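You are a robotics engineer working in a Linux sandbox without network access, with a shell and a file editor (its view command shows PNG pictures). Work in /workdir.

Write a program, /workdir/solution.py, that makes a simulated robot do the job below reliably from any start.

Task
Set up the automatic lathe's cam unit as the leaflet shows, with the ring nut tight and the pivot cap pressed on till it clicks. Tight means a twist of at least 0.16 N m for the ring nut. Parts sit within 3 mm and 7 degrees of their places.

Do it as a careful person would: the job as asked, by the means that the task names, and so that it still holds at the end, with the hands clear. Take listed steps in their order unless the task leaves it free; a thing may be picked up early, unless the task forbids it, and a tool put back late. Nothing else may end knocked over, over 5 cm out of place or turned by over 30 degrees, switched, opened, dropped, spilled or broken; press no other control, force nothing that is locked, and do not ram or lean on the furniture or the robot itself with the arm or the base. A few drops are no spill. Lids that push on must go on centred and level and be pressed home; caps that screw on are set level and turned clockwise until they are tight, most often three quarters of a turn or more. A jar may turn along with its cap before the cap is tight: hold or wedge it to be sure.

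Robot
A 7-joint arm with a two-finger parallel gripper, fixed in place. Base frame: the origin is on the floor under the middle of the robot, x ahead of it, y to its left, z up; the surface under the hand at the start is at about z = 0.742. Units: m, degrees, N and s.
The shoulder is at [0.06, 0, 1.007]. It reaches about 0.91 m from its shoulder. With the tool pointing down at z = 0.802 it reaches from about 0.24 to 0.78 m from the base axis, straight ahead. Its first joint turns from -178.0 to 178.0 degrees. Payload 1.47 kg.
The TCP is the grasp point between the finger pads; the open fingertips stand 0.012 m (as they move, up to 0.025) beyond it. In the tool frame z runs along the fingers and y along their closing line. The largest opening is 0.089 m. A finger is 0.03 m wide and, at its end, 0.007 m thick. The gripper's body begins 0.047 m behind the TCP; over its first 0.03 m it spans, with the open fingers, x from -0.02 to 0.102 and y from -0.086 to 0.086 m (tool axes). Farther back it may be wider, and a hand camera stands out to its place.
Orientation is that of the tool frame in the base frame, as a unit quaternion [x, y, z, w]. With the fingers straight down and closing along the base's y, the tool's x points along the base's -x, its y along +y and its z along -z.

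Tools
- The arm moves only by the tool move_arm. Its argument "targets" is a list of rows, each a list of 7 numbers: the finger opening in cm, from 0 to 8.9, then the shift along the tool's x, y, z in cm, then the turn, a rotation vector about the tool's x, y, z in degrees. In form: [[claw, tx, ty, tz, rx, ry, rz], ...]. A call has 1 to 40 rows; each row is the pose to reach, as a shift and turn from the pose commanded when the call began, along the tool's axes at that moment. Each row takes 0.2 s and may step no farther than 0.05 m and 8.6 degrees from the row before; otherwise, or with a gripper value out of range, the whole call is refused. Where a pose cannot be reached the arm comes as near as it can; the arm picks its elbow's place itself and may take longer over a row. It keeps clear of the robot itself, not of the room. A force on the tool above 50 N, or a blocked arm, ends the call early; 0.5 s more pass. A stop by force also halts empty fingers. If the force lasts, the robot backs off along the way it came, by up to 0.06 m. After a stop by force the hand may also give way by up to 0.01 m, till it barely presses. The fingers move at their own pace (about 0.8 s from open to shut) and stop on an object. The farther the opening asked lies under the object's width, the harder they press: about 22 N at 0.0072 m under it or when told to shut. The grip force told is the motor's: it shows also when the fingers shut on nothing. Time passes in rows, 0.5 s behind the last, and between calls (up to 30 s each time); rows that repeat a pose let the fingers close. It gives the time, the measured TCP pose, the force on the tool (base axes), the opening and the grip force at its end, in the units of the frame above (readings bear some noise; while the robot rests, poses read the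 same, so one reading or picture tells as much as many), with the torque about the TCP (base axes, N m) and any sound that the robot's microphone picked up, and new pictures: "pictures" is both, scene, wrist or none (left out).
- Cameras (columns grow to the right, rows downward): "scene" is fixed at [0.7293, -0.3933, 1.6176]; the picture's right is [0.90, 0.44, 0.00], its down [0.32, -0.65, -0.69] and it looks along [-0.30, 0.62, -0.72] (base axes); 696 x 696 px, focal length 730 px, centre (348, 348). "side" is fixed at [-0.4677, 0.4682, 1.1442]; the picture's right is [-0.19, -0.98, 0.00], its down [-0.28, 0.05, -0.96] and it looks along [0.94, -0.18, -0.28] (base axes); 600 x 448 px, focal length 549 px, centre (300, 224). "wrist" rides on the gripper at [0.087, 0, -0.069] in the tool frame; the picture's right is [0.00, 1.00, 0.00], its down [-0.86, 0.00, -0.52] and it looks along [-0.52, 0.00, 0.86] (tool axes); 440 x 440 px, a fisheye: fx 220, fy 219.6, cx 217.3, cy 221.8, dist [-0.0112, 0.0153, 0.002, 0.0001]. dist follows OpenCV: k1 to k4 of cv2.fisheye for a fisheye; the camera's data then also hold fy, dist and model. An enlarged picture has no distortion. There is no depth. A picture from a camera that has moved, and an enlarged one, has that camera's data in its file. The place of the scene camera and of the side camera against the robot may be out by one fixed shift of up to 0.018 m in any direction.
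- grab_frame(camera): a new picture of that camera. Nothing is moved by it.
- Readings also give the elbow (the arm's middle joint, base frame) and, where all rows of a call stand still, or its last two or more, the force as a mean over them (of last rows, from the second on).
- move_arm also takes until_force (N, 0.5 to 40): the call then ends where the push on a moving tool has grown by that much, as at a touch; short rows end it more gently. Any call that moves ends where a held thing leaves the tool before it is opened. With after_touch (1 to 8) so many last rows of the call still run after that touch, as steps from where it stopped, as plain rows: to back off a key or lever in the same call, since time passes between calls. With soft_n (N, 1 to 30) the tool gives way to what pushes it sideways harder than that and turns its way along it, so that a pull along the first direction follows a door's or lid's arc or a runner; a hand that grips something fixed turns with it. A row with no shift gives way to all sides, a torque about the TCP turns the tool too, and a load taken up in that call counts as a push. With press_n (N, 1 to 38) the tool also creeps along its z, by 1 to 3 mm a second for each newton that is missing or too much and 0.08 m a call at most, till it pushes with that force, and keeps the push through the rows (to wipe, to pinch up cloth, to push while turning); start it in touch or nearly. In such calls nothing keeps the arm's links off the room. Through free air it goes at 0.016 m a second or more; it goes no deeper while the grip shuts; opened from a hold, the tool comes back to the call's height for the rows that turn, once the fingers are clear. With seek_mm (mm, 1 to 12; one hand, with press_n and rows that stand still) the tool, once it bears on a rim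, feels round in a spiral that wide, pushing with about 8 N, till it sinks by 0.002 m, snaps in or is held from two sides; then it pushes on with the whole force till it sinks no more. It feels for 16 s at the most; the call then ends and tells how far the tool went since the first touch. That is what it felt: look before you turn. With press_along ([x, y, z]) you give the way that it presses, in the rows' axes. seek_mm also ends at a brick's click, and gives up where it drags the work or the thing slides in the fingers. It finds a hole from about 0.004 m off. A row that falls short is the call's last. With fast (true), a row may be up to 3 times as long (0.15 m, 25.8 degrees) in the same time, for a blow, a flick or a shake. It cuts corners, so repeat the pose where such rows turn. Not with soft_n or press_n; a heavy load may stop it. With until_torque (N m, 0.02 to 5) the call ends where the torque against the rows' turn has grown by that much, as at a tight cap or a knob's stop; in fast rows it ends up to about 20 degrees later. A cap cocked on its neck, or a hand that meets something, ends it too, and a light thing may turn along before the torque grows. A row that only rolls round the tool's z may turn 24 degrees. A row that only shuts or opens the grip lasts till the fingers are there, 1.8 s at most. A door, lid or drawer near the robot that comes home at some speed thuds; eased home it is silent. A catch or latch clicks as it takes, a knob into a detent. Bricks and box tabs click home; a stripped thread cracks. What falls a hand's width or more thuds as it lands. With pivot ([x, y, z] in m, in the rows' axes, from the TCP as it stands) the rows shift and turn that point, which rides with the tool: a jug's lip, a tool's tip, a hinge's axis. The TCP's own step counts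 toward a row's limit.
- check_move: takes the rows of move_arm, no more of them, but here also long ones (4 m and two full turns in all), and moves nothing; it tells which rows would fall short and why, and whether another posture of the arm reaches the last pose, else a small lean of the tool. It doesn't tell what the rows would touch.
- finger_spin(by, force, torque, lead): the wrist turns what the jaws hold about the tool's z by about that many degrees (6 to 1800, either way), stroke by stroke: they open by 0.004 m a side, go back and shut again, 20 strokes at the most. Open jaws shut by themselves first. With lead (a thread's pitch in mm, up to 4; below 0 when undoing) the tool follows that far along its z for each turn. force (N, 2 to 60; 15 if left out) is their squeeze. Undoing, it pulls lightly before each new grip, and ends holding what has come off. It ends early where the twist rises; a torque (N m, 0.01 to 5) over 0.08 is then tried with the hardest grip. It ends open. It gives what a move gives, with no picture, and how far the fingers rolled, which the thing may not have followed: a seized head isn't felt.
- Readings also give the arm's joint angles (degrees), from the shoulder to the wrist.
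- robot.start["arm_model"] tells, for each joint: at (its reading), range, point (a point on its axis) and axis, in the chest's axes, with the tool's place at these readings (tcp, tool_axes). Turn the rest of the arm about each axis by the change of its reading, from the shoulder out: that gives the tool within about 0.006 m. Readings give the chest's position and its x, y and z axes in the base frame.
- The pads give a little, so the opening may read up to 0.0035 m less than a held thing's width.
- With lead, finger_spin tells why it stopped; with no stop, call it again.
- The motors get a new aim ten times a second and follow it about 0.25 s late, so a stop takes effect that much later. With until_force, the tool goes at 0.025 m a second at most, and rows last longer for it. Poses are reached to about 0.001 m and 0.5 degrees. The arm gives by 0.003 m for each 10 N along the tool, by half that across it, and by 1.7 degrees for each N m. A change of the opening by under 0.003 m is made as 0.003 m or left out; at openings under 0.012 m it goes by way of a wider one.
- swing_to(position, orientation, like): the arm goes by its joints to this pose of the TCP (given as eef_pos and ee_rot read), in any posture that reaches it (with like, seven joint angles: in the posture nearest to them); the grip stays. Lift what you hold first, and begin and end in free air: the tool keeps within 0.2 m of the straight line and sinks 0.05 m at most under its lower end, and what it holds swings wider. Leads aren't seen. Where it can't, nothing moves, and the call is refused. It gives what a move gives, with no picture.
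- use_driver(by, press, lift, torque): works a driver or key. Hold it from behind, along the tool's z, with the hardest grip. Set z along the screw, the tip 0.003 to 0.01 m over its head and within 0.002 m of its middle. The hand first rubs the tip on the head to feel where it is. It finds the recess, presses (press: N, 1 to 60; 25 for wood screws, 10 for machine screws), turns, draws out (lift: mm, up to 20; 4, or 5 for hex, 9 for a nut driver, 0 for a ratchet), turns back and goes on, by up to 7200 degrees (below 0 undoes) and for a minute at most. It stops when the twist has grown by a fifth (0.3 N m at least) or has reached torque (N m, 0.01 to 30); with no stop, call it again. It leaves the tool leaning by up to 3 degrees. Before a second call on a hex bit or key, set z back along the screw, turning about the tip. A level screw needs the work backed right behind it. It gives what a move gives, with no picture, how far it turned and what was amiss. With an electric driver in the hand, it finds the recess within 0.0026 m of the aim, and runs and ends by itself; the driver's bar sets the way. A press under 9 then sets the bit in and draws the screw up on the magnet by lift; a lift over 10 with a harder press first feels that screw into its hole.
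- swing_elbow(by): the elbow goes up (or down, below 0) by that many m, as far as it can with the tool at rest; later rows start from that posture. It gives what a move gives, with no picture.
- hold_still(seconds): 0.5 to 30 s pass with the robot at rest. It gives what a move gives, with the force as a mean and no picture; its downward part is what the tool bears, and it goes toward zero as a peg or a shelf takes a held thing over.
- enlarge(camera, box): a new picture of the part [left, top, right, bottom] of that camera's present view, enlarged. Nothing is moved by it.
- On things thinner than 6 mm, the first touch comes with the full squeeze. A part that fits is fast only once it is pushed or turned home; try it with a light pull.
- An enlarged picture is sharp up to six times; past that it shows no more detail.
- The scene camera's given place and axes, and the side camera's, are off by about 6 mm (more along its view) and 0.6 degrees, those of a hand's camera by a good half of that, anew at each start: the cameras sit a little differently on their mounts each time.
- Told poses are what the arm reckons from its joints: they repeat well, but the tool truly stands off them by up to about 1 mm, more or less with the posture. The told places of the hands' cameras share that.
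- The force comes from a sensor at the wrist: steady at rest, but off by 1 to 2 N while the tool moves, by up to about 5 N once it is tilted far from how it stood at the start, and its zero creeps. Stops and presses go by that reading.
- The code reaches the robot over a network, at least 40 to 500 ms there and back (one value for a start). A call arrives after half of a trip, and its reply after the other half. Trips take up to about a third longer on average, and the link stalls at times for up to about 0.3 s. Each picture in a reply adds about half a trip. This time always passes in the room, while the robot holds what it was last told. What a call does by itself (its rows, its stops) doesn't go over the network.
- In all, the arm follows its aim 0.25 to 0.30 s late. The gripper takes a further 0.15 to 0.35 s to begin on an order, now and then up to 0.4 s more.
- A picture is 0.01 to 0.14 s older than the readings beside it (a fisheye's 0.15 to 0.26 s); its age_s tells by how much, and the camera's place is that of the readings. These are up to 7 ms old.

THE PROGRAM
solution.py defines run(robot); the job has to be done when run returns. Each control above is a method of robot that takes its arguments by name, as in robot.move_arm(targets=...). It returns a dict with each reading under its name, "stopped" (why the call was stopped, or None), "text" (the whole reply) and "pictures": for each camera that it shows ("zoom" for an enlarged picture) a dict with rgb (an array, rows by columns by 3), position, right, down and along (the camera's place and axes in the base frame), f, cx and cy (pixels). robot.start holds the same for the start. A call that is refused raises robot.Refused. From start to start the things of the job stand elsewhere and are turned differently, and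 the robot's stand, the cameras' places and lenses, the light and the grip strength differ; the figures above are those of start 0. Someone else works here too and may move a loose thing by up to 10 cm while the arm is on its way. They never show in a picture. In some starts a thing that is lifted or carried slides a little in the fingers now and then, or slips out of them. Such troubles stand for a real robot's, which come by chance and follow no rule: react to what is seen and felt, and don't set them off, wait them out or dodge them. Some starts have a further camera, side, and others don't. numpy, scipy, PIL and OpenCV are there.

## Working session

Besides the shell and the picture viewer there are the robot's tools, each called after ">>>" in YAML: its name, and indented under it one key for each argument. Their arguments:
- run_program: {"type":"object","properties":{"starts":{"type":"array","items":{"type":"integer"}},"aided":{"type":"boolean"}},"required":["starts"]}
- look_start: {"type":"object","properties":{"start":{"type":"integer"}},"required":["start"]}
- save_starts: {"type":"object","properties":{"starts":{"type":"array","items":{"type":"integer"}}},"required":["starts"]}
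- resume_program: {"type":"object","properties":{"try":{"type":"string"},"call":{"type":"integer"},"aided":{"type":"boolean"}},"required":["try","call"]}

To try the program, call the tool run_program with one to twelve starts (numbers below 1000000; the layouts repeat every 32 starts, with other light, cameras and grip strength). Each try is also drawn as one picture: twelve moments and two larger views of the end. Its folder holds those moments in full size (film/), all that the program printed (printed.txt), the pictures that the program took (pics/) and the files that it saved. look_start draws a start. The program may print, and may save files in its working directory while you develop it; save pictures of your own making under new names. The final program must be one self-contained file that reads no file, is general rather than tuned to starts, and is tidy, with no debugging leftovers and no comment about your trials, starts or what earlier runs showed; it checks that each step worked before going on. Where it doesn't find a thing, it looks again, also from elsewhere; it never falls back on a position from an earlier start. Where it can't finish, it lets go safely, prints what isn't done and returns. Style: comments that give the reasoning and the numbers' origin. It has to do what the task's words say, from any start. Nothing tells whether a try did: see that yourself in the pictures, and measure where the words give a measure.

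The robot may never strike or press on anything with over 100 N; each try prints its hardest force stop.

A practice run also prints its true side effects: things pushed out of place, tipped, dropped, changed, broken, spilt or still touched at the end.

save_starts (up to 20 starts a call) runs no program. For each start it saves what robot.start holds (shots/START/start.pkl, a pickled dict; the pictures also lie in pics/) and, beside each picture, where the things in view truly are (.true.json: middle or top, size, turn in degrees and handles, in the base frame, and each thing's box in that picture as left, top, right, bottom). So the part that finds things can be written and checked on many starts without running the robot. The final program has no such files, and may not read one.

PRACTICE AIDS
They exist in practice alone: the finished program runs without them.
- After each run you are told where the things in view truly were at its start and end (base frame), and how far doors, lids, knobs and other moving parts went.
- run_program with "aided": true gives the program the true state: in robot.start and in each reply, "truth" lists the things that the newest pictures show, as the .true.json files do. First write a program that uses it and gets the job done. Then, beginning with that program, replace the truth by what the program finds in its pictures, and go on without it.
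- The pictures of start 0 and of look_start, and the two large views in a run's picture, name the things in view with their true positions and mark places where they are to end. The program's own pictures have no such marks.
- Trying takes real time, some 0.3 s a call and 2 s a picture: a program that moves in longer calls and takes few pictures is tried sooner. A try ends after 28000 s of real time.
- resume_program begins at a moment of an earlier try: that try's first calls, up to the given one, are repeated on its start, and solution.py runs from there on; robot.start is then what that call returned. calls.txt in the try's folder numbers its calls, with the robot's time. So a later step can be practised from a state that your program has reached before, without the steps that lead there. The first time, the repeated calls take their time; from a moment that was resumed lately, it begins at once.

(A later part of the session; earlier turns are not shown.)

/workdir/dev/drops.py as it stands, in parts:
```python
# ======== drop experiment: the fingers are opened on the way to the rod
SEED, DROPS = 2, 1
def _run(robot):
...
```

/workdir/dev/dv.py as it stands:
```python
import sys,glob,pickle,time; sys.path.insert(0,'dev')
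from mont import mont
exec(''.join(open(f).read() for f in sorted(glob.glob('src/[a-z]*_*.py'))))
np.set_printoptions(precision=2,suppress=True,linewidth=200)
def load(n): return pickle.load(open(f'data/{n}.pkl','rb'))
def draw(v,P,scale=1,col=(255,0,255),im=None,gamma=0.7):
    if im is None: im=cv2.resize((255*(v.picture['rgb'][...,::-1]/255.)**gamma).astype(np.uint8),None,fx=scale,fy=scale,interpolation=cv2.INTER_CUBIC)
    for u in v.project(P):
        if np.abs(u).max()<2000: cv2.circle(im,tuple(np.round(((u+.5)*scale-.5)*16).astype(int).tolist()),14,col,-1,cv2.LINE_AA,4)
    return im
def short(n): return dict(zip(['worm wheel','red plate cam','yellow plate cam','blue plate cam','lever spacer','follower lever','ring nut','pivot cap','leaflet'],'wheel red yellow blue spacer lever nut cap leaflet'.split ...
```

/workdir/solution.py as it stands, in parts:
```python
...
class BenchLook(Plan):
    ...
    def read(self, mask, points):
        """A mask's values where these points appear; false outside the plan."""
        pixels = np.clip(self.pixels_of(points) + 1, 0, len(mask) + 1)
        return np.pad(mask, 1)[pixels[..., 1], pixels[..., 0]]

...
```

```bash
cd /workdir && cat src/g_job.py
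```

```text
# ---------------------------------------------------------------- choosing a grip

PLAY = 14.0             # how much wider than a thing the fingers are as they come down on it
# Pitches of the hand, each with a shift of the pads (see hand_at).
STRAIGHT = [(0, shift) for shift in (0, -4, 4, -8, 8)]
SLANTING = [(pitch, -9 * np.sign(pitch)) for pitch in range(-45, 46, 5) if pitch]
CAMERA_LOW = 35.0       # the pitch at which the camera is 7 over the bench with the pads on it


@dataclass(eq=False)
class Grip:
    hand: np.ndarray
    width: float
    fuss: float         # upright, centred grips across the narrowest side are the surest


def grips_on(points, at, yaws, stances):
    """Grips on a thing, given by its points, with the pads round `at` and no lower."""
    for yaw in yaws:
        x, y, z = placed(points, inverse(make_pose(at, yaw))).T
        y = y[(np.abs(x) < 17) & (z > 0)]
        middle, width = at + (y.max() + y.min()) / 2 * toward(yaw + 90), np.ptp(y)
        for pitch, shift in stances if width < OPEN - PLAY else ():
            yield Grip(hand_at(middle, width, yaw, pitch, shift), width,
                       width / 2 + (abs(pitch) / 5 if pitch else abs(shift) / 2.5))


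def merit(arm, grip, obstacles):
    """Above 0 if the arm can take this grip and keep clear; the more room, the higher."""
    wrist = abs(arm.wrist_angle(grip.hand))
    if wrist > WRIST_LIMIT or not arm.reaches(at_height(grip.hand, BENCH_GUESS + TRAVEL)):
        return -np.inf
    free = clearance(obstacles, grip.hand, grip.width + PLAY)
    return free - 1.5 if free < 1.5 else 60 + min(free, 8) - wrist / 100 - grip.fuss


def best_grip(arm, grips, obstacles, least=0.0):
    merits = {grip: merit(arm, grip, obstacles) for grip in grips}
    return max((grip for grip in merits if merits[grip] > least), key=merits.get, default=None)


def upright(pose):
    return axes_of(pose)[2, 2] > 0.7


# ---------------------------------------------------------------- the job

STEPS = [(WHEEL, SHAFT), (RED, SHAFT), (YELLOW, SHAFT), (BLUE, SHAFT), (NUT, SHAFT),
         (SPACER, POST), (LEVER, POST), (LEVER, POST), (LEVER, POST), (CAP, POST)]
ATTEMPTS = 16           # at each step; moving a part into the open or turning it up is one
THREAD_PITCH = 1.5
SEAT_TOLERANCE = 2.5    # a little inside the 3 that the task allows
ALL_ROUND = np.arange(0, 360, 10)
# Shifts and turns to try where a part catches on a rim: the chamfers take up half a mm.
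NUDGES = [(0 * UP, 0.0)] * 2 + [(r * toward(a + 40 * r), twist * (-1) ** k)
                                for r, twist in ((0.7, 0.0), (0.7, 1.5), (1.4, 0.0), (2.1, 0.0))
                                for k, a in enumerate((0, 180, 60, 240, 120, 300))]


def on_its_side(pose):
    return abs(axes_of(pose)[2, 2]) < 0.7


def sits(part, pose, seat, within):
    """Whether a part is that near its seat; 5 degrees is inside the 7 that are allowed."""
    return pose is not None and (np.linalg.norm(pose[:3] - seat[:3]) < within
                                 and (part.round or abs(wrap(pose[3] - seat[3])) < 5))


class Job:
    def __init__(self, arm, unit):
        self.arm, self.unit, self.scout = arm, unit, Scout(arm, unit)
        self.load = None        # points on what the fingers hold, in the hand's frame
        self.at_rod = False     # whether the present attempt has got as far as the rod

    # ------------------------------------------------------------ planning

    def points_on(self, part, pose):
        return placed(part.points, pose, self.unit.scale)

    def grip_point(self, part, pose):
        """Upright parts are held by the hub; others round their middle, 2 over the bench."""
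        if upright(pose):
            return placed(part.hold * UP, pose, self.unit.scale)
        return at_height(compose(pose, make_pose(part.height / 2 * UP, 0)), self.unit.bench + 2)[:3]

    def seating_grip(self, part, pose, rod, obstacles):
        """The best straight grip that also suits the seat, and the seat; None if there is none."""
        arm, fixed = self.arm, self.scout.fixed_points(rod)
        yaws = pose[3] + (np.array([0, 180]) if part is LEVER else ALL_ROUND)
        grips = grips_on(self.points_on(part, pose), self.grip_point(part, pose), yaws, STRAIGHT)
        seats = [self.unit.seat(rod)]
        if part.round:
            grips = filter(None, [best_grip(arm, grips, obstacles)])
            seats = [moved(seats[0], yaw=a) for a in ALL_ROUND]
        merits = {}
        for grip in grips:
            for k, seat in enumerate(seats):
                there = replace(grip, hand=compose(seat, compose(inverse(pose), grip.hand)))
                merits[grip, k] = min(merit(arm, grip, obstacles), merit(arm, there, fixed))
        grip, k = max(merits, key=merits.get, default=(None, 0))
        return (grip, seats[k]) if merits.get((grip, k), 0) > 0 else None

    def turning_grip(self, part, pose, obstacles):
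        """The best grip from which a tipped part can be turned up; None if there is none."""
        at, axis = self.grip_point(part, pose), axes_of(pose)[:, 2]
        yaws, stance = pose[3] + ALL_ROUND, (CAMERA_LOW, 0 if part.round else -5)
        if on_its_side(pose):
            # The camera goes to the part's top end, and the spacer's ends are alike.
            yaws = heading(axis) + np.array([0, 180] if part is SPACER else [0])
        if on_its_side(pose) and part is LEVER:
            # The pads take the hub where it stands out, and pass the arms by 2.5.
            at, stance = at + (17.5 - 2.3 * self.unit.scale) * axis, (0, 0)
        grips = grips_on(self.points_on(part, pose), at, yaws, [stance])
        return best_grip(self.arm, grips, obstacles)

    # ------------------------------------------------------------ handling

    def approach(self, grip):
        arm = self.arm
        arm.opening = grip.width + PLAY
        top = max(self.unit.bench + TRAVEL, grip.hand[2] + 30)
        if not (arm.move(at_height(grip.hand, top))
                and arm.move(moved(grip.hand, 30 * UP), step=15)):
            raise Retry("the way to it is blocked")

    def close_on(self, grip, points):
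        arm = self.arm
        if not arm.move(grip.hand, step=3, until_force=5):
            # The fingers have met something, and they grow longer as they close.
            arm.to_height(arm.pose[2] + 2.5)
        arm.grip(grip.width - 12)
        self.check_grip()
        self.load = placed(points, inverse(arm.pose))
        self.scout.map.clear(points)

    def grab(self, points, places, yaw, obstacles):
        """Grip a thing anyhow, at one of these places. It may be tight, as the way is felt."""
        grips = [grip for at in places
                 for grip in grips_on(points, at, yaw + ALL_ROUND, STRAIGHT + SLANTING)]
        grip = best_grip(self.arm, grips, obstacles, least=-6)
        if grip is None:
            raise Retry("the hand can't get at it")
        self.approach(grip)
        self.close_on(grip, points)

    def check_grip(self):
        if not self.arm.holds():
            raise Retry("it is not in the fingers")

    def let_go(self, by=8):
        """Open, draw back along the fingers and rise; the swing puts the elbow up again."""
        arm = self.arm
        self.load = None
        arm.grip(arm.gap + by)
        back = compose(arm.aim, make_pose(30 * UP, 0))
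        top = max(self.unit.bench + TRAVEL, back[2])
        arm.move(back, at_height(back, top), step=15)
        if np.abs(arm.aim[4:]).max() > 5:
            arm.move(make_pose(arm.aim[:3], arm.aim[3]))

    def lifted(self, hand, fixed):
        """A pose raised or lowered till hand and load keep 10 from all under them."""
        load = placed(self.load, hand)
        under = fixed[apart_from_all(fixed, load) < 14, 2]
        top = under.max(initial=self.unit.bench + LOOSE_HEIGHT)
        hand = moved(hand, (top + 10 - load[:, 2].min()) * UP)
        while hand[2] < self.unit.bench + TRAVEL and clearance(fixed, hand, self.arm.gap) < 10:
            hand = moved(hand, 5 * UP)
        return hand

    def carry(self, goal):
        """Take the load over to a pose of the hand, no higher than the way calls for: what
        slips out then doesn't fall far."""
        arm, fixed = self.arm, self.scout.fixed_points()
        way = [arm.aim, *arm.way(arm.aim, at_height(goal, arm.aim[2]), 20)]
        needed = np.array([self.lifted(hand, fixed)[2] for hand in way])
        # Climb by 25 a row and be up one row early, as the arm cuts corners.
        rows = np.arange(len(way))
        heights = (needed - 25 * np.maximum(np.abs(rows - rows[:, None]) - 1, 0)).max(1)
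        free = heights[0] < arm.aim[2] + 3 or arm.to_height(heights[0], step=5, until_force=15)
        free = free and arm.move(*map(at_height, way[1:], heights[1:]))
        self.check_grip()
        if not free:
            raise Retry("the way is blocked")

    def carry_into_the_open(self, rod, wrist_angles, score=lambda hand: 1):
        """Take the load over bare bench near a rod, with the wrist at one of these angles
        (None: as it is). `score` rates the hand's pose there from 0 to 1; gives the best."""
        arm, unit = self.arm, self.unit
        load = placed(self.load, arm.aim)
        size = apart(load, load.mean(0)).max()
        spots, free = self.scout.map.free_spots(size + 10)
        cost = ((apart(spots, arm.aim) + 2 * apart(spots, unit.place(rod.tip))) / 15
                - np.minimum(free, size + 30)
                + np.maximum(np.abs(arm.radius(spots) - 530) - 130, 0)     # easy reach
                + np.maximum(110 - apart_from_all(spots, self.scout.leaflet), 0))
        hands = []
        while len(hands) < 200 and np.isfinite(cost).any():
            spot = spots[cost.argmin()]
            cost[apart(spots, spot) < 25] = np.inf
            for angle in wrist_angles:
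                hand = arm.with_wrist_at(make_pose(spot, *arm.aim[3:]),
                                         arm.wrist_angle(arm.aim) if angle is None else angle)
                load = placed(self.load, hand)
                hands.append(moved(hand, spot - [*load.mean(0)[:2], load[:, 2].min()]))
        if not hands:
            raise Retry("no bare bench is in sight")
        scores = []
        while len(scores) < len(hands) and 1 not in scores:
            scores.append(score(hands[len(scores)]))
        self.carry(hands[np.argmax(scores)])
        return max(scores)

    def lowest(self, hand, *things):
        """A pose raised or lowered till these points in the hand's frame touch the bench."""
        return moved(hand, (self.unit.bench - placed(np.vstack(things), hand)[:, 2].min()) * UP)

    def lower_load(self):
        """Go down till the load stands on something."""
        arm = self.arm
        if arm.move(moved(self.lowest(arm.aim, self.load), 6 * UP), step=3, until_force=4):
            arm.move(self.lowest(arm.aim, hand_corners(arm.gap)), step=1, until_force=4)

    def set_down(self):
        self.lower_load()
        hand = self.arm.aim
        self.let_go()
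        self.scout.hover(hand[:3] - 50 * toward(hand[3]), hand[3])
        self.scout.look()

    def put_aside(self, rod, wrist_angles=(None,), score=lambda hand: 1):
        self.carry_into_the_open(rod, wrist_angles, score)
        self.set_down()

    def turn_up(self, part, pose, rod):
        """Turn a tipped part in the fingers toward upright, and let it go over the bench.
        Round parts get a quarter turn at a time. A flat one on its back falls onto its foot
        from 60 degrees short of it, which the hand gives between its two limits of pitch."""
        arm, scout, wider = self.arm, self.scout, 20
        pitch = arm.aim[4] - (90 if part.round else 65 if on_its_side(pose) else 120)
        corners = (self.load, hand_corners(arm.gap), hand_corners(arm.gap + wider))
        fixed, loose = scout.fixed_points(), scout.loose_points()

        def tilted(hand):
            """The pose to let go from, and its lift over the bench."""
            low = self.lowest(make_pose(hand[:3], hand[3], pitch), *corners)
            near = loose[apart(loose, hand) < 200]
            lift = next((z for z in (2, 8, 14, 20)
                         if clearance(near, moved(low, z * UP), arm.gap + wider) > 6), 26)
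            return moved(low, lift * UP), lift

        def score(hand):
            # The wrist and the forearm, which are 50 in radius, come down low as well:
            # they stay over the bench that has been seen, clear of all that is tall.
            low, lift = tilted(hand)
            wrist = placed(247 * UP, low)
            forearm = wrist - np.outer((0, 70, 140), toward(arm.bearing(wrist)))
            return (apart_from_all(forearm, fixed).min() > 90 and arm.reaches(low)
                    and apart(wrist, self.unit.place(POST.tip)) < 450
                    and clearance(fixed, moved(hand, 25 * UP), arm.gap) > 10
                    and clearance(fixed, low, arm.gap + wider) > 10) * 2 / lift

        # With the hand pitched to the side, not outward, the wrist stays above the hand.
        if not self.carry_into_the_open(rod, (90, -90), score):
            self.set_down()
            return
        way = arm.way(arm.aim, tilted(arm.aim)[0], 20)
        if not arm.move(*(moved(self.lowest(hand, *corners), 28 * UP) for hand in way)):
            raise Retry("it couldn't be turned up")
        arm.move(way[-1], step=3, until_force=6)
        self.let_go(wider)
        scout.look_around()

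    # ------------------------------------------------------------ assembling

    def fetch(self, part, rod, loose_parts):
        """Pick a part up the way that it can be seated, and give its pose in the hand and
        its seat. If it doesn't lie so, put it better and give None."""
        arm, scout = self.arm, self.scout
        sighting, pose = scout.find(part, loose_parts)
        if pose is None:
            # It lies on the plate or leans on something: take its patch for its shape.
            levels = self.unit.bench, self.unit.pose[2]
            flat = sighting.points[::3] * [1, 1, 0]
            points = np.vstack([flat + levels[0] * UP, flat + (levels[1] + LOOSE_HEIGHT) * UP])
            places = [np.array([*sighting.core[:2], z + 2]) for z in levels]
            self.grab(points, places, sighting.pose[3], scout.obstacles(points))
            return self.put_aside(rod)

        def plan_for(pose):
            obstacles = scout.obstacles(self.points_on(part, pose))
            if upright(pose):
                return self.seating_grip(part, pose, rod, obstacles)
            return self.turning_grip(part, pose, obstacles)

        plan, points = plan_for(pose), self.points_on(part, pose)
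        if plan and upright(pose):
            return self.pick(part, pose, plan[0]), plan[1]
        if plan:
            self.approach(plan)
            self.close_on(plan, points)
            return self.turn_up(part, pose, rod)
        self.grab_part(part, pose, scout.obstacles(points))
        held = compose(inverse(arm.pose), pose)

        def score(hand):
            # There should be a plan even if it comes to lie a little off the spot.
            offs = [(0 * UP, 0)] + [(5 * toward(120 * k), 5 * k) for k in (-1, 0, 1)]
            plans = (plan_for(moved(compose(hand, held), *off)) for off in offs)
            return len(list(takewhile(bool, plans))) / len(offs)

        return self.put_aside(rod, (None, 0, 90, -90), score)

    def grab_part(self, part, pose, obstacles):
        # 4 higher up, the pads clear a lever's arm and may take its hub from any side.
        places = self.grip_point(part, pose) + np.outer((0, 4) if part is LEVER else 0, UP)
        self.grab(self.points_on(part, pose), places, pose[3], obstacles)

    def pick(self, part, pose, grip):
        """Grip an upright part, with a last look on the way down. Gives its pose in the hand."""
        self.approach(grip)
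        seen, share = self.scout.pose_between_fingers(part, pose, LYING)
        if share < POOR_FIT:
            raise Retry("it is no longer where it was")
        hand = moved(grip.hand, seen[:3] - pose[:3], wrap(seen[3] - pose[3]))
        self.close_on(replace(grip, hand=hand), self.points_on(part, seen))
        seen, _ = self.scout.pose_between_fingers(part, seen, LYING)
        return self.in_hand(seen)

    def in_hand(self, pose):
        """A pose in the hand's frame. Tilts under 1.5 are within the fits' scatter."""
        held = compose(inverse(self.arm.pose), pose)
        return held if np.hypot(*held[4:]) > 1.5 else make_pose(held[:3], held[3])

    def held_now(self, part, held):
        """A held part's pose in the hand by a new look, as it may have slid."""
        pose, share = self.scout.pose_between_fingers(part, compose(self.arm.pose, held), LOOSE)
        self.check_grip()
        now = self.in_hand(pose)
        if share < POOR_FIT:
            return held
        if abs(now[2] - held[2]) < 1.5:
            # So small a change in depth is the picture's error, along its line of sight.
            sight = now[:3] - CAMERA
            now = moved(now, sight * (held[2] - now[2]) / sight[2])
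        return now

    def thread(self, part, held, rod, seat):
        """Lower a held part from over its rod as far as it goes. False if it won't go on."""
        arm, tip = self.arm, self.unit.place(rod.tip)[2]
        # The nut drops 3 to 4 onto its thread; the others are past all rims 6 over the seat.
        enough, goal = (tip - 2, tip - 5) if part is NUT else (seat[2] + 8, seat[2] + 6)
        for k, (shift, twist) in enumerate(NUDGES):
            if k:
                arm.to_height(arm.pose[2] + 3)
                held = self.held_now(part, held) if k % 6 == 1 else held
            hand = compose(moved(at_height(seat, goal), shift, twist), inverse(held))
            if k:
                arm.move(at_height(hand, arm.aim[2]))
            arm.move(hand, step=2, until_force=6)
            self.check_grip()
            if compose(arm.pose, held)[2] < enough:
                break
        else:
            return False
        if part is not NUT:
            # The gripper's body must stay over the tip: a low part may drop the last bit.
            arm.to_height(max(hand[2] - 9, tip - 46), step=1, until_force=4)
        return True

    def put_on(self, part, rod, loose_parts):
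        """Take a part from the bench down its rod. False if it has been put aside instead."""
        arm, fetched = self.arm, self.fetch(part, rod, loose_parts)
        if fetched is None:
            return False
        first, seat = fetched
        # Turn the hand and check the grip while still low, beside the plate.
        self.carry_into_the_open(rod, [arm.wrist_angle(compose(seat, inverse(first)))])
        held = self.held_now(part, first)
        depth = -held[2] - tip_length(arm.gap) - part.hold * self.unit.scale
        if max(abs(depth), apart(held, first), np.hypot(*held[4:])) < 3:
            self.at_rod = True
            self.carry(compose(seat, inverse(held)))
            if self.thread(part, held, rod, seat):
                return True
        self.put_aside(rod)
        return False

    def tighten(self, seat, seen):
        """Run the nut down till the twist is 0.25 N m, safely over the 0.16 asked. Unless it
        was seen lower, it has 11 to go: about seven turns of its thread."""
        arm, width = self.arm, 2 * NUT.span * self.unit.scale
        to_go = 11.0 if seen is None else seen[2] - seat[2]
        # A nut that has stuck on its way may be cocked, and gets a turn back first.
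        bouts = [(-1, 0.5)] if seen is not None and to_go > SEAT_TOLERANCE else []
        # The wrist starts from -70, which leaves it room for the strokes.
        home = arm.with_wrist_at(hand_at(self.grip_point(NUT, seat), width, 0), -70)
        arm.grip(width + 8)
        arm.move(at_height(home, arm.aim[2]))
        for turns, torque in bouts + [(2, 0.25)] * 6:
            # The hand follows the pitch only roughly, so its height is set for each bout.
            arm.to_height(home[2] + max(to_go, 0), step=15)
            arm.call("finger_spin", by=360 * turns, force=15, torque=torque,
                     lead=THREAD_PITCH * turns / abs(turns))
            arm.aim, to_go = arm.pose, to_go - THREAD_PITCH * turns
            if turns > 0 and "torque asked" in (arm.reading["stopped"] or ""):
                return
        raise Retry("it doesn't come tight")

    def press_cap(self, seat):
        """Press on the cap's top with shut fingers, as they would slide down its sides."""
        arm = self.arm
        top = arm.with_wrist_at(hand_at(seat[:3] + CAP.height * self.unit.scale * UP, 0, 0),
                                arm.wrist_angle(arm.aim))
        arm.grip(arm.gap + 8)
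        arm.move(at_height(top, max(top[2] + 10, arm.aim[2])), step=15)
        arm.grip(0)
        arm.move(moved(top, 10 * UP), step=15)
        arm.move(moved(top, 3 * UP), step=3, until_force=6)
        zero, force = arm.rest(), np.zeros(3)
        # A step adds 3.5 N; push fits take up to 35. The arm gives sideways under the
        # push, by 0.2 mm for each newton that it then feels there.
        while not arm.has_heard("snap"):
            if force[2] > 42 or arm.aim[2] < top[2] - 40 or arm.pose[2] < top[2] - 6:
                raise Retry("it doesn't click")
            force = arm.push(np.array([*0.2 * force[:2], -2])) - zero
        arm.move(moved(top, 8 * UP), step=5)

    def attempt(self, part, rod, seen, loose_parts):
        """One go at seating a part and making it fast; `seen` is its pose if it is on the rod
        already. False if it has only been put better for the next go."""
        arm, seat = self.arm, self.unit.seat(rod)
        # This puts the elbow up again and starts the aim afresh.
        arm.swing(arm.drawn_in(make_pose(arm.aim[:3] + 10 * UP, arm.aim[3])))
        # The nut rests 12 over its seat before it is turned, the cap 2 before it is pressed.
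        slack = 13.5 if part is NUT else 4.0 if part is CAP else SEAT_TOLERANCE
        if seen is None:
            if not self.put_on(part, rod, loose_parts):
                return False
        elif not sits(part, seen, seat, slack):
            self.grab_part(part, seen, self.scout.fixed_points(rod))
            self.put_aside(rod)
            return False
        if part is NUT:
            self.tighten(seat, seen)
        if part is CAP:
            self.press_cap(seat)
        self.let_go()
        return True

    def do_step(self, part, rod, loose_parts):
        """Go at a part till it is seen to sit."""
        arm, scout = self.arm, self.scout
        scout.visits, arm.heard, seen = [], [], None
        for _ in range(ATTEMPTS):
            self.at_rod = seen is not None
            try:
                done = self.attempt(part, rod, seen, loose_parts)
            except Retry as why:
                print(f"{part.name}: {why}; trying again")
                done = False
                if self.load is not None and arm.holds():
                    self.lower_load()
                self.let_go()
                scout.look_around()
            seen = scout.pose_on_rod(part, rod) if self.at_rod else None
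            if done and sits(part, seen, self.unit.seat(rod), SEAT_TOLERANCE):
                self.unit.add(part, rod)
                return
        raise Failure(f"the {part.name} won't go on")


def run(robot):
    arm, steps = Arm(robot), list(STEPS)
    try:
        job = Job(arm, measure_unit(arm, View(robot.start["pictures"]["scene"])))
        while steps:
            job.do_step(*steps[0], [part for part, _ in steps])
            steps.pop(0)
    except (Failure, Retry) as why:
        # Each attempt ends with the hand empty and over all that stands on the bench.
        print(f"Stopped, as {why}. Not fitted: {', '.join(part.name for part, _ in steps)}.")
    else:
        print("All ten parts are seated, the ring nut is tight and the pivot cap has clicked.")
```

```bash
cd /workdir && sed -i 's/^SEED, DROPS = 2, 1/SEED, DROPS = 3, 1/' dev/drops.py && cat src/*.py dev/wrap.py dev/drops.py > solution.py && python -c "import ast;ast.parse(open('solution.py').read())" && cat dev/lg.sh dev/sm.sh dev/sh.py dev/shares.py && ls runs | tail
```

```text
#!/bin/bash
# lg.sh RUN_DIR_PATTERN from to : compact log between call numbers
f=$(ls -d runs/$1 | head -1)/log.txt
awk -v a=${2:-0} -v b=${3:-99999} '/^   #/{n=substr($1,2)+0} n>=a && n<=b' $f | sed -E "s/ +/ /g; s/'//g; s/\[ /\[/g; s/ \]/\]/g; s/until_force/uf/; s/rows: /r/" | cut -c1-${4:-260}
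#!/bin/bash
# sm.sh RUNPATTERN regex : matching log lines
for d in $(ls -dv runs/$1); do echo "== $d"; grep -E "$2" $d/log.txt | sed -E "s/ +/ /g; s/'//g; s/\[ /\[/g; s/ \]/\]/g; s/until_force/uf/; s/rows: /r/; s/< fit_in_hand \(\[[^]]*\]/IH/" | cut -c1-${3:-300}; done
# sh.py RUNPATTERN cols size pic numbers... : pictures with the fitted wires
exec(open('dev/dv.py').read())
def loadrun(p): return pickle.load(open(sorted(glob.glob(f'runs/{p}'))[0]+'/out.pkl','rb'))
PARTS={p.name:p for p in (WHEEL,RED,YELLOW,BLUE,NUT,SPACER,LEVER,CAP)}
if __name__=='__main__':
    D=loadrun(sys.argv[1]); cols,size=int(sys.argv[2]),int(sys.argv[3]); ims=[]
    for k in sys.argv[4:]:
        d=D['pics'][int(k.rstrip('r'))]; v=View(d['pic'],D['mount']); sc=size/v.size[0]
        im=draw(v,np.zeros((0,3)),sc,gamma=0.55)
        if not k.endswith('r'):
          for (name,pn,out,args),col in zip(d.get('fits',[])[::-1],[(255,0,255),(0,255,255)]):
            if out is not None: draw(v,placed(PARTS[pn].model(D['scale'])(v,out[0])[:,:3],out[0],D['scale']),sc,col,im)
        cv2.putText(im,k,(5,20),0,.6,(255,255,255),2); ims.append(cv2.resize(im,(size,size)))
    while len(ims)%cols: ims.append(0*ims[0])
    cv2.imwrite('view/sh.png',np.vstack([np.hstack(ims[i:i+cols]) for i in range(0,len(ims),cols)]))
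import sys,glob,re,collections,numpy as np
R=collections.defaultdict(dict)
for pat in sys.argv[1:]:
  for d in glob.glob('runs/'+pat):
    for n,l in enumerate(open(d+'/log.txt')):
        if l.startswith('> do_step'): part=l[10:].strip()
        m=re.search(r'fit (\w+) .* ([\d.]+)\) pic(\d+)',l)
        if m: k=d[5:]+':'+m[3]; R[m[1],part][k]=max(float(m[2]),R[m[1],part].get(k,0))
        m=re.search(r'< examine .*\] ([\d.]+) (.*)\)',l)
        if m: R['examine',m[2]][d[5:]+f':L{n}']=float(m[1])
for k in sorted(R):
    it=sorted(R[k].items(),key=lambda t:t[1]); lo=.45
    print(k[0][:7],k[1],len(it),'med',np.median([v for _,v in it if v>lo]).round(2),[f'{a.replace("_start","/")}={v}' for a,v in it if v>lo][:5])
020_start0
020_start2
020_start4
020_start5
021_start0
021_start10
021_start5
021_start6
021_start7
021_start9
```

>>> run_program:
  starts: [7,9,10,11]
  aided: true

```text
start 7: the program ran to its end; ended at 1904 s after 1044 calls; force stops 0; side effects: none; picture: runs/022_start7/film.png
truly, at the start (base frame, m): worm wheel middle [0.371, 0.375, 0.742], turned 33.0 degrees; red plate cam middle [0.342, 0.591, 0.741], turned -139.0 degrees; yellow plate cam middle [0.313, 0.445, 0.741], turned -133.0 degrees; blue plate cam middle [0.52, 0.574, 0.741], turned 43.0 degrees; lever spacer middle [0.263, 0.399, 0.742], turned 101.0 degrees; follower lever middle [0.452, 0.3, 0.741], turned 163.0 degrees; follower lever middle [0.581, 0.277, 0.741], turned 60.0 degrees; follower lever middle [0.575, 0.373, 0.741], turned -132.0 degrees; ring nut middle [0.227, 0.587, 0.741], turned -135.0 degrees; pivot cap middle [0.755, 0.218, 0.743], turned -66.0 degrees
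truly, at the end (base frame, m): worm wheel middle [0.458, 0.516, 0.762], turned -39.0 degrees; red plate cam middle [0.454, 0.524, 0.778], turned -40.0 degrees; yellow plate cam middle [0.462, 0.521, 0.794], turned -41.0 degrees; blue plate cam middle [0.458, 0.518, 0.81], turned -40.0 degrees; lever spacer middle [0.478, 0.459, 0.762], turned 44.0 degrees; follower lever middle [0.472, 0.464, 0.81], turned -40.0 degrees; follower lever middle [0.472, 0.464, 0.794], turned -40.0 degrees; follower lever middle [0.472, 0.464, 0.778], turned -40.0 degrees; ring nut middle [0.458, 0.516, 0.826], turned 11.0 degrees; pivot cap middle [0.478, 0.459, 0.827], turned -12.0 degrees; leaflet middle [0.577, 0.767, 0.863], turned -30.0 degrees

start 9: the program ran to its end; ended at 1987 s after 952 calls; force stops 0; side effects: none; picture: runs/022_start9/film.png
truly, at the start (base frame, m): worm wheel middle [0.219, 0.5, 0.741], turned -108.0 degrees; red plate cam middle [0.144, 0.44, 0.74], turned 155.0 degrees; yellow plate cam middle [0.346, 0.565, 0.74], turned -115.0 degrees; blue plate cam middle [0.47, 0.506, 0.74], turned -169.0 degrees; lever spacer middle [0.64, 0.356, 0.741], turned 48.0 degrees; follower lever middle [0.344, 0.363, 0.74], turned 110.0 degrees; follower lever middle [0.575, 0.146, 0.74], turned -65.0 degrees; follower lever middle [0.734, 0.131, 0.74], turned -73.0 degrees; ring nut middle [0.442, 0.203, 0.74], turned 53.0 degrees; pivot cap middle [0.247, 0.307, 0.741], turned 159.0 degrees
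truly, at the end (base frame, m): worm wheel middle [0.468, 0.357, 0.759], turned -50.0 degrees; red plate cam middle [0.466, 0.366, 0.775], turned -50.0 degrees; yellow plate cam middle [0.472, 0.361, 0.79], turned -47.0 degrees; blue plate cam middle [0.469, 0.359, 0.804], turned -50.0 degrees; lever spacer middle [0.477, 0.3, 0.759], turned -73.0 degrees; follower lever middle [0.472, 0.306, 0.79], turned -50.0 degrees; follower lever middle [0.473, 0.306, 0.775], turned -50.0 degrees; follower lever middle [0.472, 0.306, 0.804], turned -50.0 degrees; ring nut middle [0.468, 0.357, 0.82], turned 164.0 degrees; pivot cap middle [0.477, 0.3, 0.821], turned 66.0 degrees; leaflet middle [0.679, 0.524, 0.857], turned -46.0 degrees

start 10: the program ran to its end; ended at 3401 s after 2057 calls; force stops 0; side effects: none; picture: runs/022_start10/film.png
truly, at the start (base frame, m): worm wheel middle [0.231, 0.587, 0.74], turned -51.0 degrees; red plate cam middle [0.356, 0.285, 0.739], turned 125.0 degrees; yellow plate cam middle [0.343, 0.472, 0.739], turned -49.0 degrees; blue plate cam middle [0.322, 0.186, 0.739], turned 103.0 degrees; lever spacer middle [0.458, 0.092, 0.74], turned 91.0 degrees; follower lever middle [0.619, 0.064, 0.739], turned -127.0 degrees; follower lever middle [0.627, 0.263, 0.739], turned 135.0 degrees; follower lever middle [0.43, 0.16, 0.739], turned 38.0 degrees; ring nut middle [0.156, 0.361, 0.739], turned -74.0 degrees; pivot cap middle [0.351, 0.37, 0.741], turned 33.0 degrees
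truly, at the end (base frame, m): worm wheel middle [0.46, 0.345, 0.759], turned -50.0 degrees; red plate cam middle [0.377, 0.306, 0.742], turned 162.0 degrees; yellow plate cam middle [0.343, 0.473, 0.739], turned -50.0 degrees; blue plate cam middle [0.322, 0.186, 0.739], turned 103.0 degrees; lever spacer middle [0.47, 0.286, 0.759], turned -34.0 degrees; follower lever middle [0.465, 0.292, 0.79], turned -51.0 degrees; follower lever middle [0.465, 0.291, 0.775], turned -51.0 degrees; follower lever middle [0.459, 0.264, 0.755], turned -30.0 degrees; ring nut middle [0.156, 0.361, 0.739], turned -74.0 degrees; pivot cap middle [0.336, 0.378, 0.741], turned 62.0 degrees; leaflet middle [0.62, 0.535, 0.874], turned -55.0 degrees
FAILURE the red cam won't go on
FAILURE the follower lever won't go on

start 11: the program ran to its end; ended at 1492 s after 858 calls; force stops 0; side effects: cu cap on the floor; picture: runs/022_start11/film.png
truly, at the start (base frame, m): worm wheel middle [0.321, 0.345, 0.757], turned 49.0 degrees; red plate cam middle [0.268, 0.527, 0.756], turned -153.0 degrees; yellow plate cam middle [0.153, 0.697, 0.756], turned -74.0 degrees; blue plate cam middle [0.367, 0.578, 0.756], turned 66.0 degrees; lever spacer middle [0.21, 0.421, 0.757], turned -93.0 degrees; follower lever middle [0.608, 0.202, 0.756], turned 30.0 degrees; follower lever middle [0.665, 0.31, 0.756], turned -165.0 degrees; follower lever middle [0.402, 0.308, 0.756], turned -166.0 degrees; ring nut middle [0.386, 0.669, 0.756], turned 146.0 degrees; pivot cap middle [0.322, 0.436, 0.758], turned -11.0 degrees
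truly, at the end (base frame, m): worm wheel middle [0.459, 0.457, 0.776], turned -39.0 degrees; red plate cam middle [0.457, 0.465, 0.792], turned -40.0 degrees; yellow plate cam middle [0.464, 0.46, 0.808], turned -42.0 degrees; blue plate cam middle [0.46, 0.458, 0.823], turned -39.0 degrees; lever spacer middle [0.48, 0.4, 0.776], turned -10.0 degrees; follower lever middle [0.474, 0.405, 0.823], turned -39.0 degrees; follower lever middle [0.474, 0.405, 0.808], turned -40.0 degrees; follower lever middle [0.474, 0.405, 0.792], turned -39.0 degrees; ring nut middle [0.459, 0.457, 0.839], turned -11.0 degrees; pivot cap middle [2.035, 0.669, 0.018], turned -153.0 degrees
FAILURE the pivot cap is nowhere to be seen
```

```bash
cd /workdir && dev/sm.sh '022_start10' 'do_step|SLIP|TURNED|^! |> turn_up|> set_down|< find|< pose_on_rod' 170 | head -150
```

```text
== runs/022_start10
> do_step worm wheel
< find (worm wheel[-333. -16.] [231.77 586.78 731.11 308.92 0.05 0.07])
! attempt Retry(it is not in the fingers) #54
SLIP* worm wheel from [-158. -92. 64.] to [-172. -60. 9.] tilt 0 #59
< pose_on_rod None
< find (worm wheel[-172. -58.] [303.78 437.27 731.14 266.03 -0.01 0.01])
< pose_on_rod [460.31 344.68 750.92 310.67 -0.08 -0.]
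> do_step red cam
< find (red cam[-29. -114.] [355.56 294.05 731.12 124.45 0.08 0.02])
! attempt Retry(it is not in the fingers) #121
SLIP* red cam from [63. -125. 84.] to [38. -86. 11.] tilt 172 #126
< pose_on_rod None
< find (?[35. -92.] None)
! attempt Retry(it is not in the fingers) #146
< find (?[31. -93.] None)
! attempt Retry(it is not in the fingers) #167
< find (?[27. -94.] None)
! attempt Retry(it is not in the fingers) #236
< find (?[22. -94.] None)
! attempt Retry(it is not in the fingers) #299
< find (?[19. -95.] None)
! attempt Retry(it is not in the fingers) #386
< find (?[16. -96.] None)
! attempt Retry(it is not in the fingers) #476
< find (?[10. -97.] None)
! attempt Retry(it is not in the fingers) #533
< find (?[6. -97.] None)
! attempt Retry(it is not in the fingers) #590
< find (?[2. -97.] None)
! attempt Retry(it is not in the fingers) #647
< find (?[-2. -97.] None)
! attempt Retry(it is not in the fingers) #725
< find (?[-5. -96.] None)
! attempt Retry(it is not in the fingers) #794
< find (?[-10. -96.] None)
! attempt Retry(it is not in the fingers) #851
< find (?[-13. -96.] None)
! attempt Retry(it is not in the fingers) #908
< find (?[-16. -96.] None)
! attempt Retry(it is not in the fingers) #964
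< find (?[-19. -95.] None)
! attempt Retry(it is not in the fingers) #1020
SLIP red cam from [-19. -91. 14.] to [-19. -91. 11.] tilt 173 #1026
! do_step Failure("the red cam wont go on") #1030
> do_step lever spacer
< find (lever spacer[190. -166.] [458.08 92.67 731.13 1.26 -0.01 -0.])
! attempt Retry(it is not in the fingers) #1051
SLIP* lever spacer from [73. -104. 90.] to [67. -102. 11.] tilt 90 #1056
< pose_on_rod None
< find (lever spacer[68. -103.] [420.06 221.2 741.02 132.04 0. 89.97])
> set_down
< find (lever spacer[25. -130.] [372.47 248.18 741.02 36.03 -0. 90.])
> turn_up lever spacer [372.47 248.18 741.02 36.03 -0. 90.]
TURNED lever spacer from [62. -132. 29.] to [42. -129. 9.] tilt 0 #1107
< find (lever spacer[42. -129.] [389.47 229.24 731.13 -0.61 -0. 0.01])
< pose_on_rod [470.73 285.78 750.09 315.49 0.07 -0.02]
> do_step follower lever
< find (follower lever[121. -141.] [436.85 164.61 731.12 37.78 -0.04 0.02])
! attempt Retry(it is not in the fingers) #1160
SLIP* follower lever from [219. -87. 57.] to [167. -68. 11.] tilt 169 #1165
< pose_on_rod None
< find (follower lever[172. 74.] [622.57 268.58 731.12 134.62 -0.01 0.01])
< pose_on_rod [470.62 286.23 767.06 310.35 0.01 0.02]
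> do_step follower lever
< find (follower lever[317. -58.] [615.14 57.68 731.12 232.87 0.03 -0.02])
! attempt Retry(it is not in the fingers) #1224
SLIP* follower lever from [244. -159. 57.] to [56. -90. 10.] tilt 90 #1229
< pose_on_rod None
< find (follower lever[58. -90.] [432.02 233.47 741.07 332.48 -0.02 -89.95])
! attempt Retry(it is not in the fingers) #1250
< find (follower lever[59. -91.] [431.88 231.83 741.07 333.02 -0.02 -89.96])
! attempt Retry(it is not in the fingers) #1271
< find (follower lever[58. -90.] [433.06 232.94 741.07 336.03 -0.02 -89.97])
! attempt Retry(it is not in the fingers) #1292
< find (follower lever[59. -92.] [432.29 231.32 741.07 337.31 -0.02 -89.97])
! attempt Retry(it is not in the fingers) #1313
SLIP follower lever from [61. -95. 15.] unseen #1318
SLIP follower lever from [61. -95. 15.] unseen #1322
SLIP follower lever from [61. -95. 15.] unseen #1326
< find (follower lever[60. -91.] [432.4 231.51 741.07 337.71 -0.01 -89.96])
! attempt Retry(it is not in the fingers) #1334
SLIP follower lever from [61. -95. 15.] to [62. -95. 10.] tilt 90 #1340
< find (follower lever[63. -95.] [431.96 226.79 741.07 336.63 -0.01 -89.96])
> set_down
< find (follower lever[147. -159.] [437.44 120.52 741.07 331.52 -0.01 -89.97])
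> turn_up follower lever [437.44 120.52 741.07 331.52 -0.01 -89.97]
TURNED follower lever from [210. 26. 34.] to [199. 22. 8.] tilt 0 #1387
< find (follower lever[199. 23.] [613.92 209.65 731.12 17.65 -0.08 -0.01])
< pose_on_rod [470.29 285.95 782.55 310.64 0.01 0.04]
> do_step follower lever
< find (?[165. -70.] None)
> set_down
< find (follower lever[166. -163.] [449.76 105.22 746.53 302.67 -0.02 180.])
> turn_up follower lever [449.76 105.22 746.53 302.67 -0.02 180.]
TURNED follower lever from [209. -41. 54.] to [205. -41. 8.] tilt 0 #1460
< find (follower lever[204. -40.] [566.11 155.55 731.12 297.11 0. -0.01])
! attempt Retry(it is not in the fingers) #1484
SLIP* follower lever from [133. -149. 57.] to [60. -54. 24.] tilt 170 #1489
< pose_on_rod None
< find (?[52. -55.] None)
! attempt Retry(it is not in the fingers) #1511
< find (?[52. -56.] None)
! attempt Retry(it is not in the fingers) #1533
< find (?[-26. -93.] None)
! attempt Retry(it is not in the fingers) #1554
< find (?[55. -55.] None)
! attempt Retry(it is not in the fingers) #1576
< find (?[53. -55.] None)
! attempt Retry(it is not in the fingers) #1597
< find (?[-30. -93.] None)
! attempt Retry(it is not in the fingers) #1618
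SLIP follower lever from [-31. -89. 14.] unseen #1624
SLIP follower lever from [-31. -89. 14.] unseen #1628
SLIP follower lever from [-31. -89. 14.] unseen #1632
SLIP follower lever from [-31. -89. 14.] unseen #1636
SLIP follower lever from [-31. -89. 14.] unseen #1639
SLIP follower lever from [-31. -89. 14.] unseen #1642
SLIP follower lever from [-31. -89. 14.] unseen #1645
SLIP follower lever from [-31. -89. 14.] unseen #1648
SLIP follower lever from [-31. -89. 14.] unseen #1651
SLIP follower lever from [-31. -89. 14.] unseen #1654
SLIP follower lever from [-31. -89. 14.] unseen #1657
SLIP follower lever from [-31. -89. 14.] unseen #1660
SLIP follower lever from [-31. -89. 14.] unseen #1663
SLIP follower lever from [-31. -89. 14.] unseen #1666
SLIP follower lever from [-31. -89. 14.] unseen #1669
< find (?[53. -55.] None)
! attempt Retry(it is not in the fingers) #1677
SLIP follower lever from [-31. -89. 14.] unseen #1682
SLIP follower lever from [-31. -89. 14.] unseen #1686
SLIP follower lever from [-31. -89. 14.] unseen #1690
SLIP follower lever from [-31. -89. 14.] unseen #1694
SLIP follower lever from [-31. -89. 14.] unseen #1697
SLIP follower lever from [-31. -89. 14.] unseen #1700
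SLIP follower lever from [-31. -89. 14.] unseen #1703
SLIP follower lever from [-31. -89. 14.] unseen #1706
SLIP follower lever from [-31. -89. 14.] unseen #1709
SLIP follower lever from [-31. -89. 14.] unseen #1713
SLIP follower lever from [-31. -89. 14.] unseen #1716
SLIP follower lever from [-31. -89. 14.] unseen #1719
SLIP follower lever from [-31. -89. 14.] unseen #1722
SLIP follower lever from [-31. -89. 14.] unseen #1725
< find (?[-27. -92.] None)
! attempt Retry(it is not in the fingers) #1732
SLIP follower lever from [-27. -88. 14.] unseen #1738
SLIP follower lever from [-27. -88. 14.] unseen #1742
SLIP follower lever from [-27. -88. 14.] unseen #1746
SLIP follower lever from [-27. -88. 14.] unseen #1750
SLIP follower lever from [-27. -88. 14.] unseen #1753
```

```bash
cd /workdir && dev/lg.sh 022_start10 121 170 230 | grep -v 'err' | head -70
```

```text
 #121 t203.3 move_ {r19} [459.5 344.8 868.7] F [-0.29 0.01 0.32] T [0.02 -0.08 -0.01] gap 19.6/0 q3,7 -14,76 
! attempt Retry(it is not in the fingers) #121
 #122 t204.8 move_ {r2} [459.5 344.8 868.7] F [-0.32 -0.07 0.36] T [0.03 -0.06 0.] gap 27.6/0 q3,7 -14,76 
 #123 t206.0 move_ {r3} [459.5 344.8 899.3] F [-0.2 0.2 0.3] T [-0.03 -0.04 -0.01] gap 27.6/0 q3,7 -14,77 
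 #124 t207.6 move_ {r2} [460.1 344.8 945.6] F [-0.3 0. 0.3] T [0. -0.05 0.] gap 88.8/0 q3,7 -15,87 
 #125 t208.7 hold_ {} [460.1 344.8 945.6] F [-0.26 -0.11 0.26] T [0.01 -0.08 0.] gap 88.8/0 q3,7 -15,87 
SLIP* red cam from [63. -125. 84.] to [38. -86. 11.] tilt 172 #126
< look blue cam[32. -207.], pivot cap[-104. -72.], follower lever[122. -140.], ?[35. -92.] pic31
 #127 t213.8 move_ {r20} [459.4 345.1 946.1] F [-0.1 0. 0.2] T [-0.01 -0.02 0.] gap 88.8/0 q3,7 2,-66 
 #128 t215.0 move_ {r3} [459.6 344.8 945.9] F [-0.4 0.1 0.3] T [-0.03 -0.05 -0.01] gap 88.8/0 q3,7 4,-89 
 #129 t216.2 hold_ {} [459.6 344.8 945.9] F [-0.27 0.02 0.32] T [-0.02 -0.05 0.] gap 88.8/0 q3,7 4,-89 
< look blue cam[32. -207.], pivot cap[-105. -72.], yellow cam[-174. -12.], ?[39. -93.] pic32
 #131 t218.2 move_ {r5} [406.9 358. 885.4] F [-0.2 0.1 0.3] T [-0.01 -0.03 0.01] gap 88.8/0 q3,7 5,-119 
 #132 t219.3 hold_ {} [407. 358. 885.5] F [-0.19 -0.08 0.49] T [0.04 -0.03 0.] gap 88.8/0 q3,7 5,-119 
 fit on_rod ([460.72 344.35 766.97 313.41 -0.01 -0.05] 0.18) pic33
 fit on_rod ([460.4 344.91 771.74 309.48 0.03 -0.04] 0.14) pic33
 fit on_rod ([460.71 345.41 775.43 311.5 0. -0.02] 0.15) pic33
 fit on_rod ([460.65 344.77 778.54 311.39 0.02 -0.02] 0.14) pic33
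 #134 t220.8 hold_ {} [407. 358. 885.4] F [-0.16 -0.08 0.45] T [0.03 -0.05 0.] gap 88.8/0 q3,7 5,-119 
 fit on_rod ([457.93 343.8 765.1 369.32 2.22 1.68] 0.32) pic34
 fit on_rod ([457.28 343.26 765.55 367.2 3.16 0.31] 0.28) pic34
< pose_on_rod None
> attempt red cam None
 #136 t225.4 swing {} [406.9 357.9 896.2] F [0. 0. 0.] T [-0.01 -0.01 -0.01] gap 88.8/0 q3,7 5,-119 
 #137 t229.6 move_ {r17} [374.3 224.9 885.6] F [0. 0.2 0.3] T [-0.03 0. 0.] gap 88.8/0 q3,7 -3,1 
 #138 t230.8 hold_ {} [374.5 225.2 885.8] F [0.05 0.2 0.34] T [-0.05 0. 0.] gap 88.8/0 q3,7 -3,1 
< look lever spacer[191. -165.], pivot cap[-105. -72.], follower lever[123. -141.], ?[35. -92.] pic35
 #140 t232.6 move_ {r4} [450.2 285.2 886.] F [0.1 -0.1 0.4] T [0.02 -0.01 -0.01] gap 88.8/0 q3,7 -2,0 
 #141 t233.7 hold_ {} [449.8 284.9 885.7] F [-0.21 -0.03 0.28] T [0.01 -0.04 -0.01] gap 88.8/0 q3,7 -2,0 
< examine ([413.6 251.49 746.54 204.81 0.01 180.] 0.50 red cam)
< find (?[35. -92.] None)
> approach G([415.5 262.7 773.7 429.7 -10. 0.],48.2)
 #143 t241.4 move_ {r5} [415.2 262.8 885.7] F [0.3 0.1 0.3] T [-0.05 0.05 0.] gap 62.0/0 q3,7 -2,-42 
 #144 t243.2 move_ {r6} [415.5 262.7 802.9] F [0.1 -0.2 0.4] T [0.01 0. 0.] gap 62.0/0 q3,7 -1,-47 
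 #145 t245.9 move_ {uf: 5, r10} [415.4 262.2 773.3] F [0.2 0.2 0.5] T [-0.05 0.04 -0.01] gap 62.0/0 q3,7 1,-50 
 #146 t247.6 move_ {r2} [415.4 262.3 773.8] F [0.32 0.06 1.07] T [-0.04 0.07 -0.01] gap 36.0/0 q3,7 1,-50 
! attempt Retry(it is not in the fingers) #146
 #147 t248.8 move_ {r2} [415.4 262.3 773.7] F [0.28 0.15 0.75] T [-0.05 0.04 0.] gap 44.0/0 q3,7 1,-50 
 #148 t251.2 move_ {r9} [413.3 257.6 886.4] F [0. -0.2 0.2] T [0. 0. -0.01] gap 44.0/0 q3,7 -1,-42 
 #149 t252.3 move_ {r2} [413.8 257.6 886.1] F [0. 0.1 0.4] T [-0.02 0.01 0.01] gap 44.0/0 q3,7 1,-33 
 #150 t254.6 move_ {r8} [413.7 257.7 945.6] F [-0.4 -0.2 0.] T [0.01 -0.05 0.] gap 88.8/0 q3,7 1,-90 
 #151 t255.7 hold_ {} [413.7 257.6 945.4] F [-0.05 -0.02 0.21] T [0. -0.01 -0.01] gap 88.8/0 q3,7 1,-90 
< look blue cam[31. -207.], pivot cap[-105. -72.], follower lever[121. -143.], ?[33. -93.] pic37
 #153 t260.7 move_ {r20} [413.4 258. 945.5] F [0. -0.1 0.3] T [0. -0.01 0.] gap 88.8/0 q3,7 8,66 
 #154 t262.0 move_ {r3} [413.5 258. 945.5] F [-0.2 -0.1 0.3] T [0.01 -0.03 0.] gap 88.8/0 q3,7 9,89 
 #155 t263.1 hold_ {} [413.4 258. 945.5] F [-0.12 -0.01 0.23] T [-0.03 -0.03 -0.01] gap 88.8/0 q3,7 9,89 
< look blue cam[32. -206.], lever spacer[192. -166.], follower lever[122. -142.], ?[29. -91.] pic38
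> attempt red cam None
 #157 t264.6 swing {} [413.6 257.6 956.] F [-0.2 -0.1 0.] T [0.01 -0.03 -0.01] gap 88.8/0 q3,7 9,89 
 #158 t267.6 move_ {r12} [370.2 232.7 886.1] F [0.2 0. 0.4] T [0. 0.02 -0.01] gap 88.8/0 q3,7 5,-1 
 #159 t268.7 hold_ {} [370. 233. 885.8] F [0.03 0.1 0.4] T [-0.02 -0.02 -0.01] gap 88.8/0 q3,7 5,-1 
< look lever spacer[191. -165.], pivot cap[-105. -72.], follower lever[122. -141.], ?[31. -93.] pic39
 #161 t270.5 move_ {r4} [445.5 288. 885.9] F [0. 0. 0.4] T [-0.01 -0.01 -0.01] gap 88.8/0 q3,7 5,0 
 #162 t271.7 hold_ {} [445.3 287.9 885.9] F [-0.22 -0.04 0.21] T [0. -0.05 -0.01] gap 88.8/0 q3,7 5,0 
< examine ([409.64 254.81 746.54 204.9 0.01 179.99] 0.47 red cam)
< find (?[31. -93.] None)
> approach G([411.9 265.2 773.7 426. -10. 0.],48.2)
 #164 t280.3 move_ {r4} [411.8 265.4 886.3] F [0.1 0. 0.5] T [-0.04 0.04 -0.01] gap 62.0/0 q3,7 5,-38 
 #165 t282.1 move_ {r6} [411.8 264.9 803.1] F [0.1 0. 0.9] T [-0.04 0.03 -0.01] gap 62.0/0 q3,7 6,-40 
 #166 t284.8 move_ {uf: 5, r10} [412.4 265.3 773.7] F [0.2 0. 0.6] T [-0.04 0.04 -0.01] gap 62.0/0 q3,7 7,-41 
 #167 t286.4 move_ {r2} [412.5 265.4 774.] F [0.43 -0.01 1.12] T [-0.06 0.03 -0.02] gap 36.0/0 q3,7 7,-41 
! attempt Retry(it is not in the fingers) #167
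 #168 t287.9 move_ {r2} [411.7 264.9 773.2] F [0.27 0.27 1.04] T [-0.06 0.04 -0.01] gap 44.0/0 q3,7 7,-41 
 #169 t290.4 move_ {r9} [409.9 260.4 885.8] F [0. 0.2 0.2] T [-0.05 0.01 -0.01] gap 44.0/0 q3,7 6,-38 
 #170 t291.4 move_ {r2} [409.9 260.4 885.6] F [-0.2 0.2 0.2] T [-0.04 -0.03 -0.01] gap 44.0/0 q3,7 8,-29 
```

```bash
cd /workdir && python dev/sh.py 022_start10 2 500 35r 36 && echo ok
```

```text
ok
```

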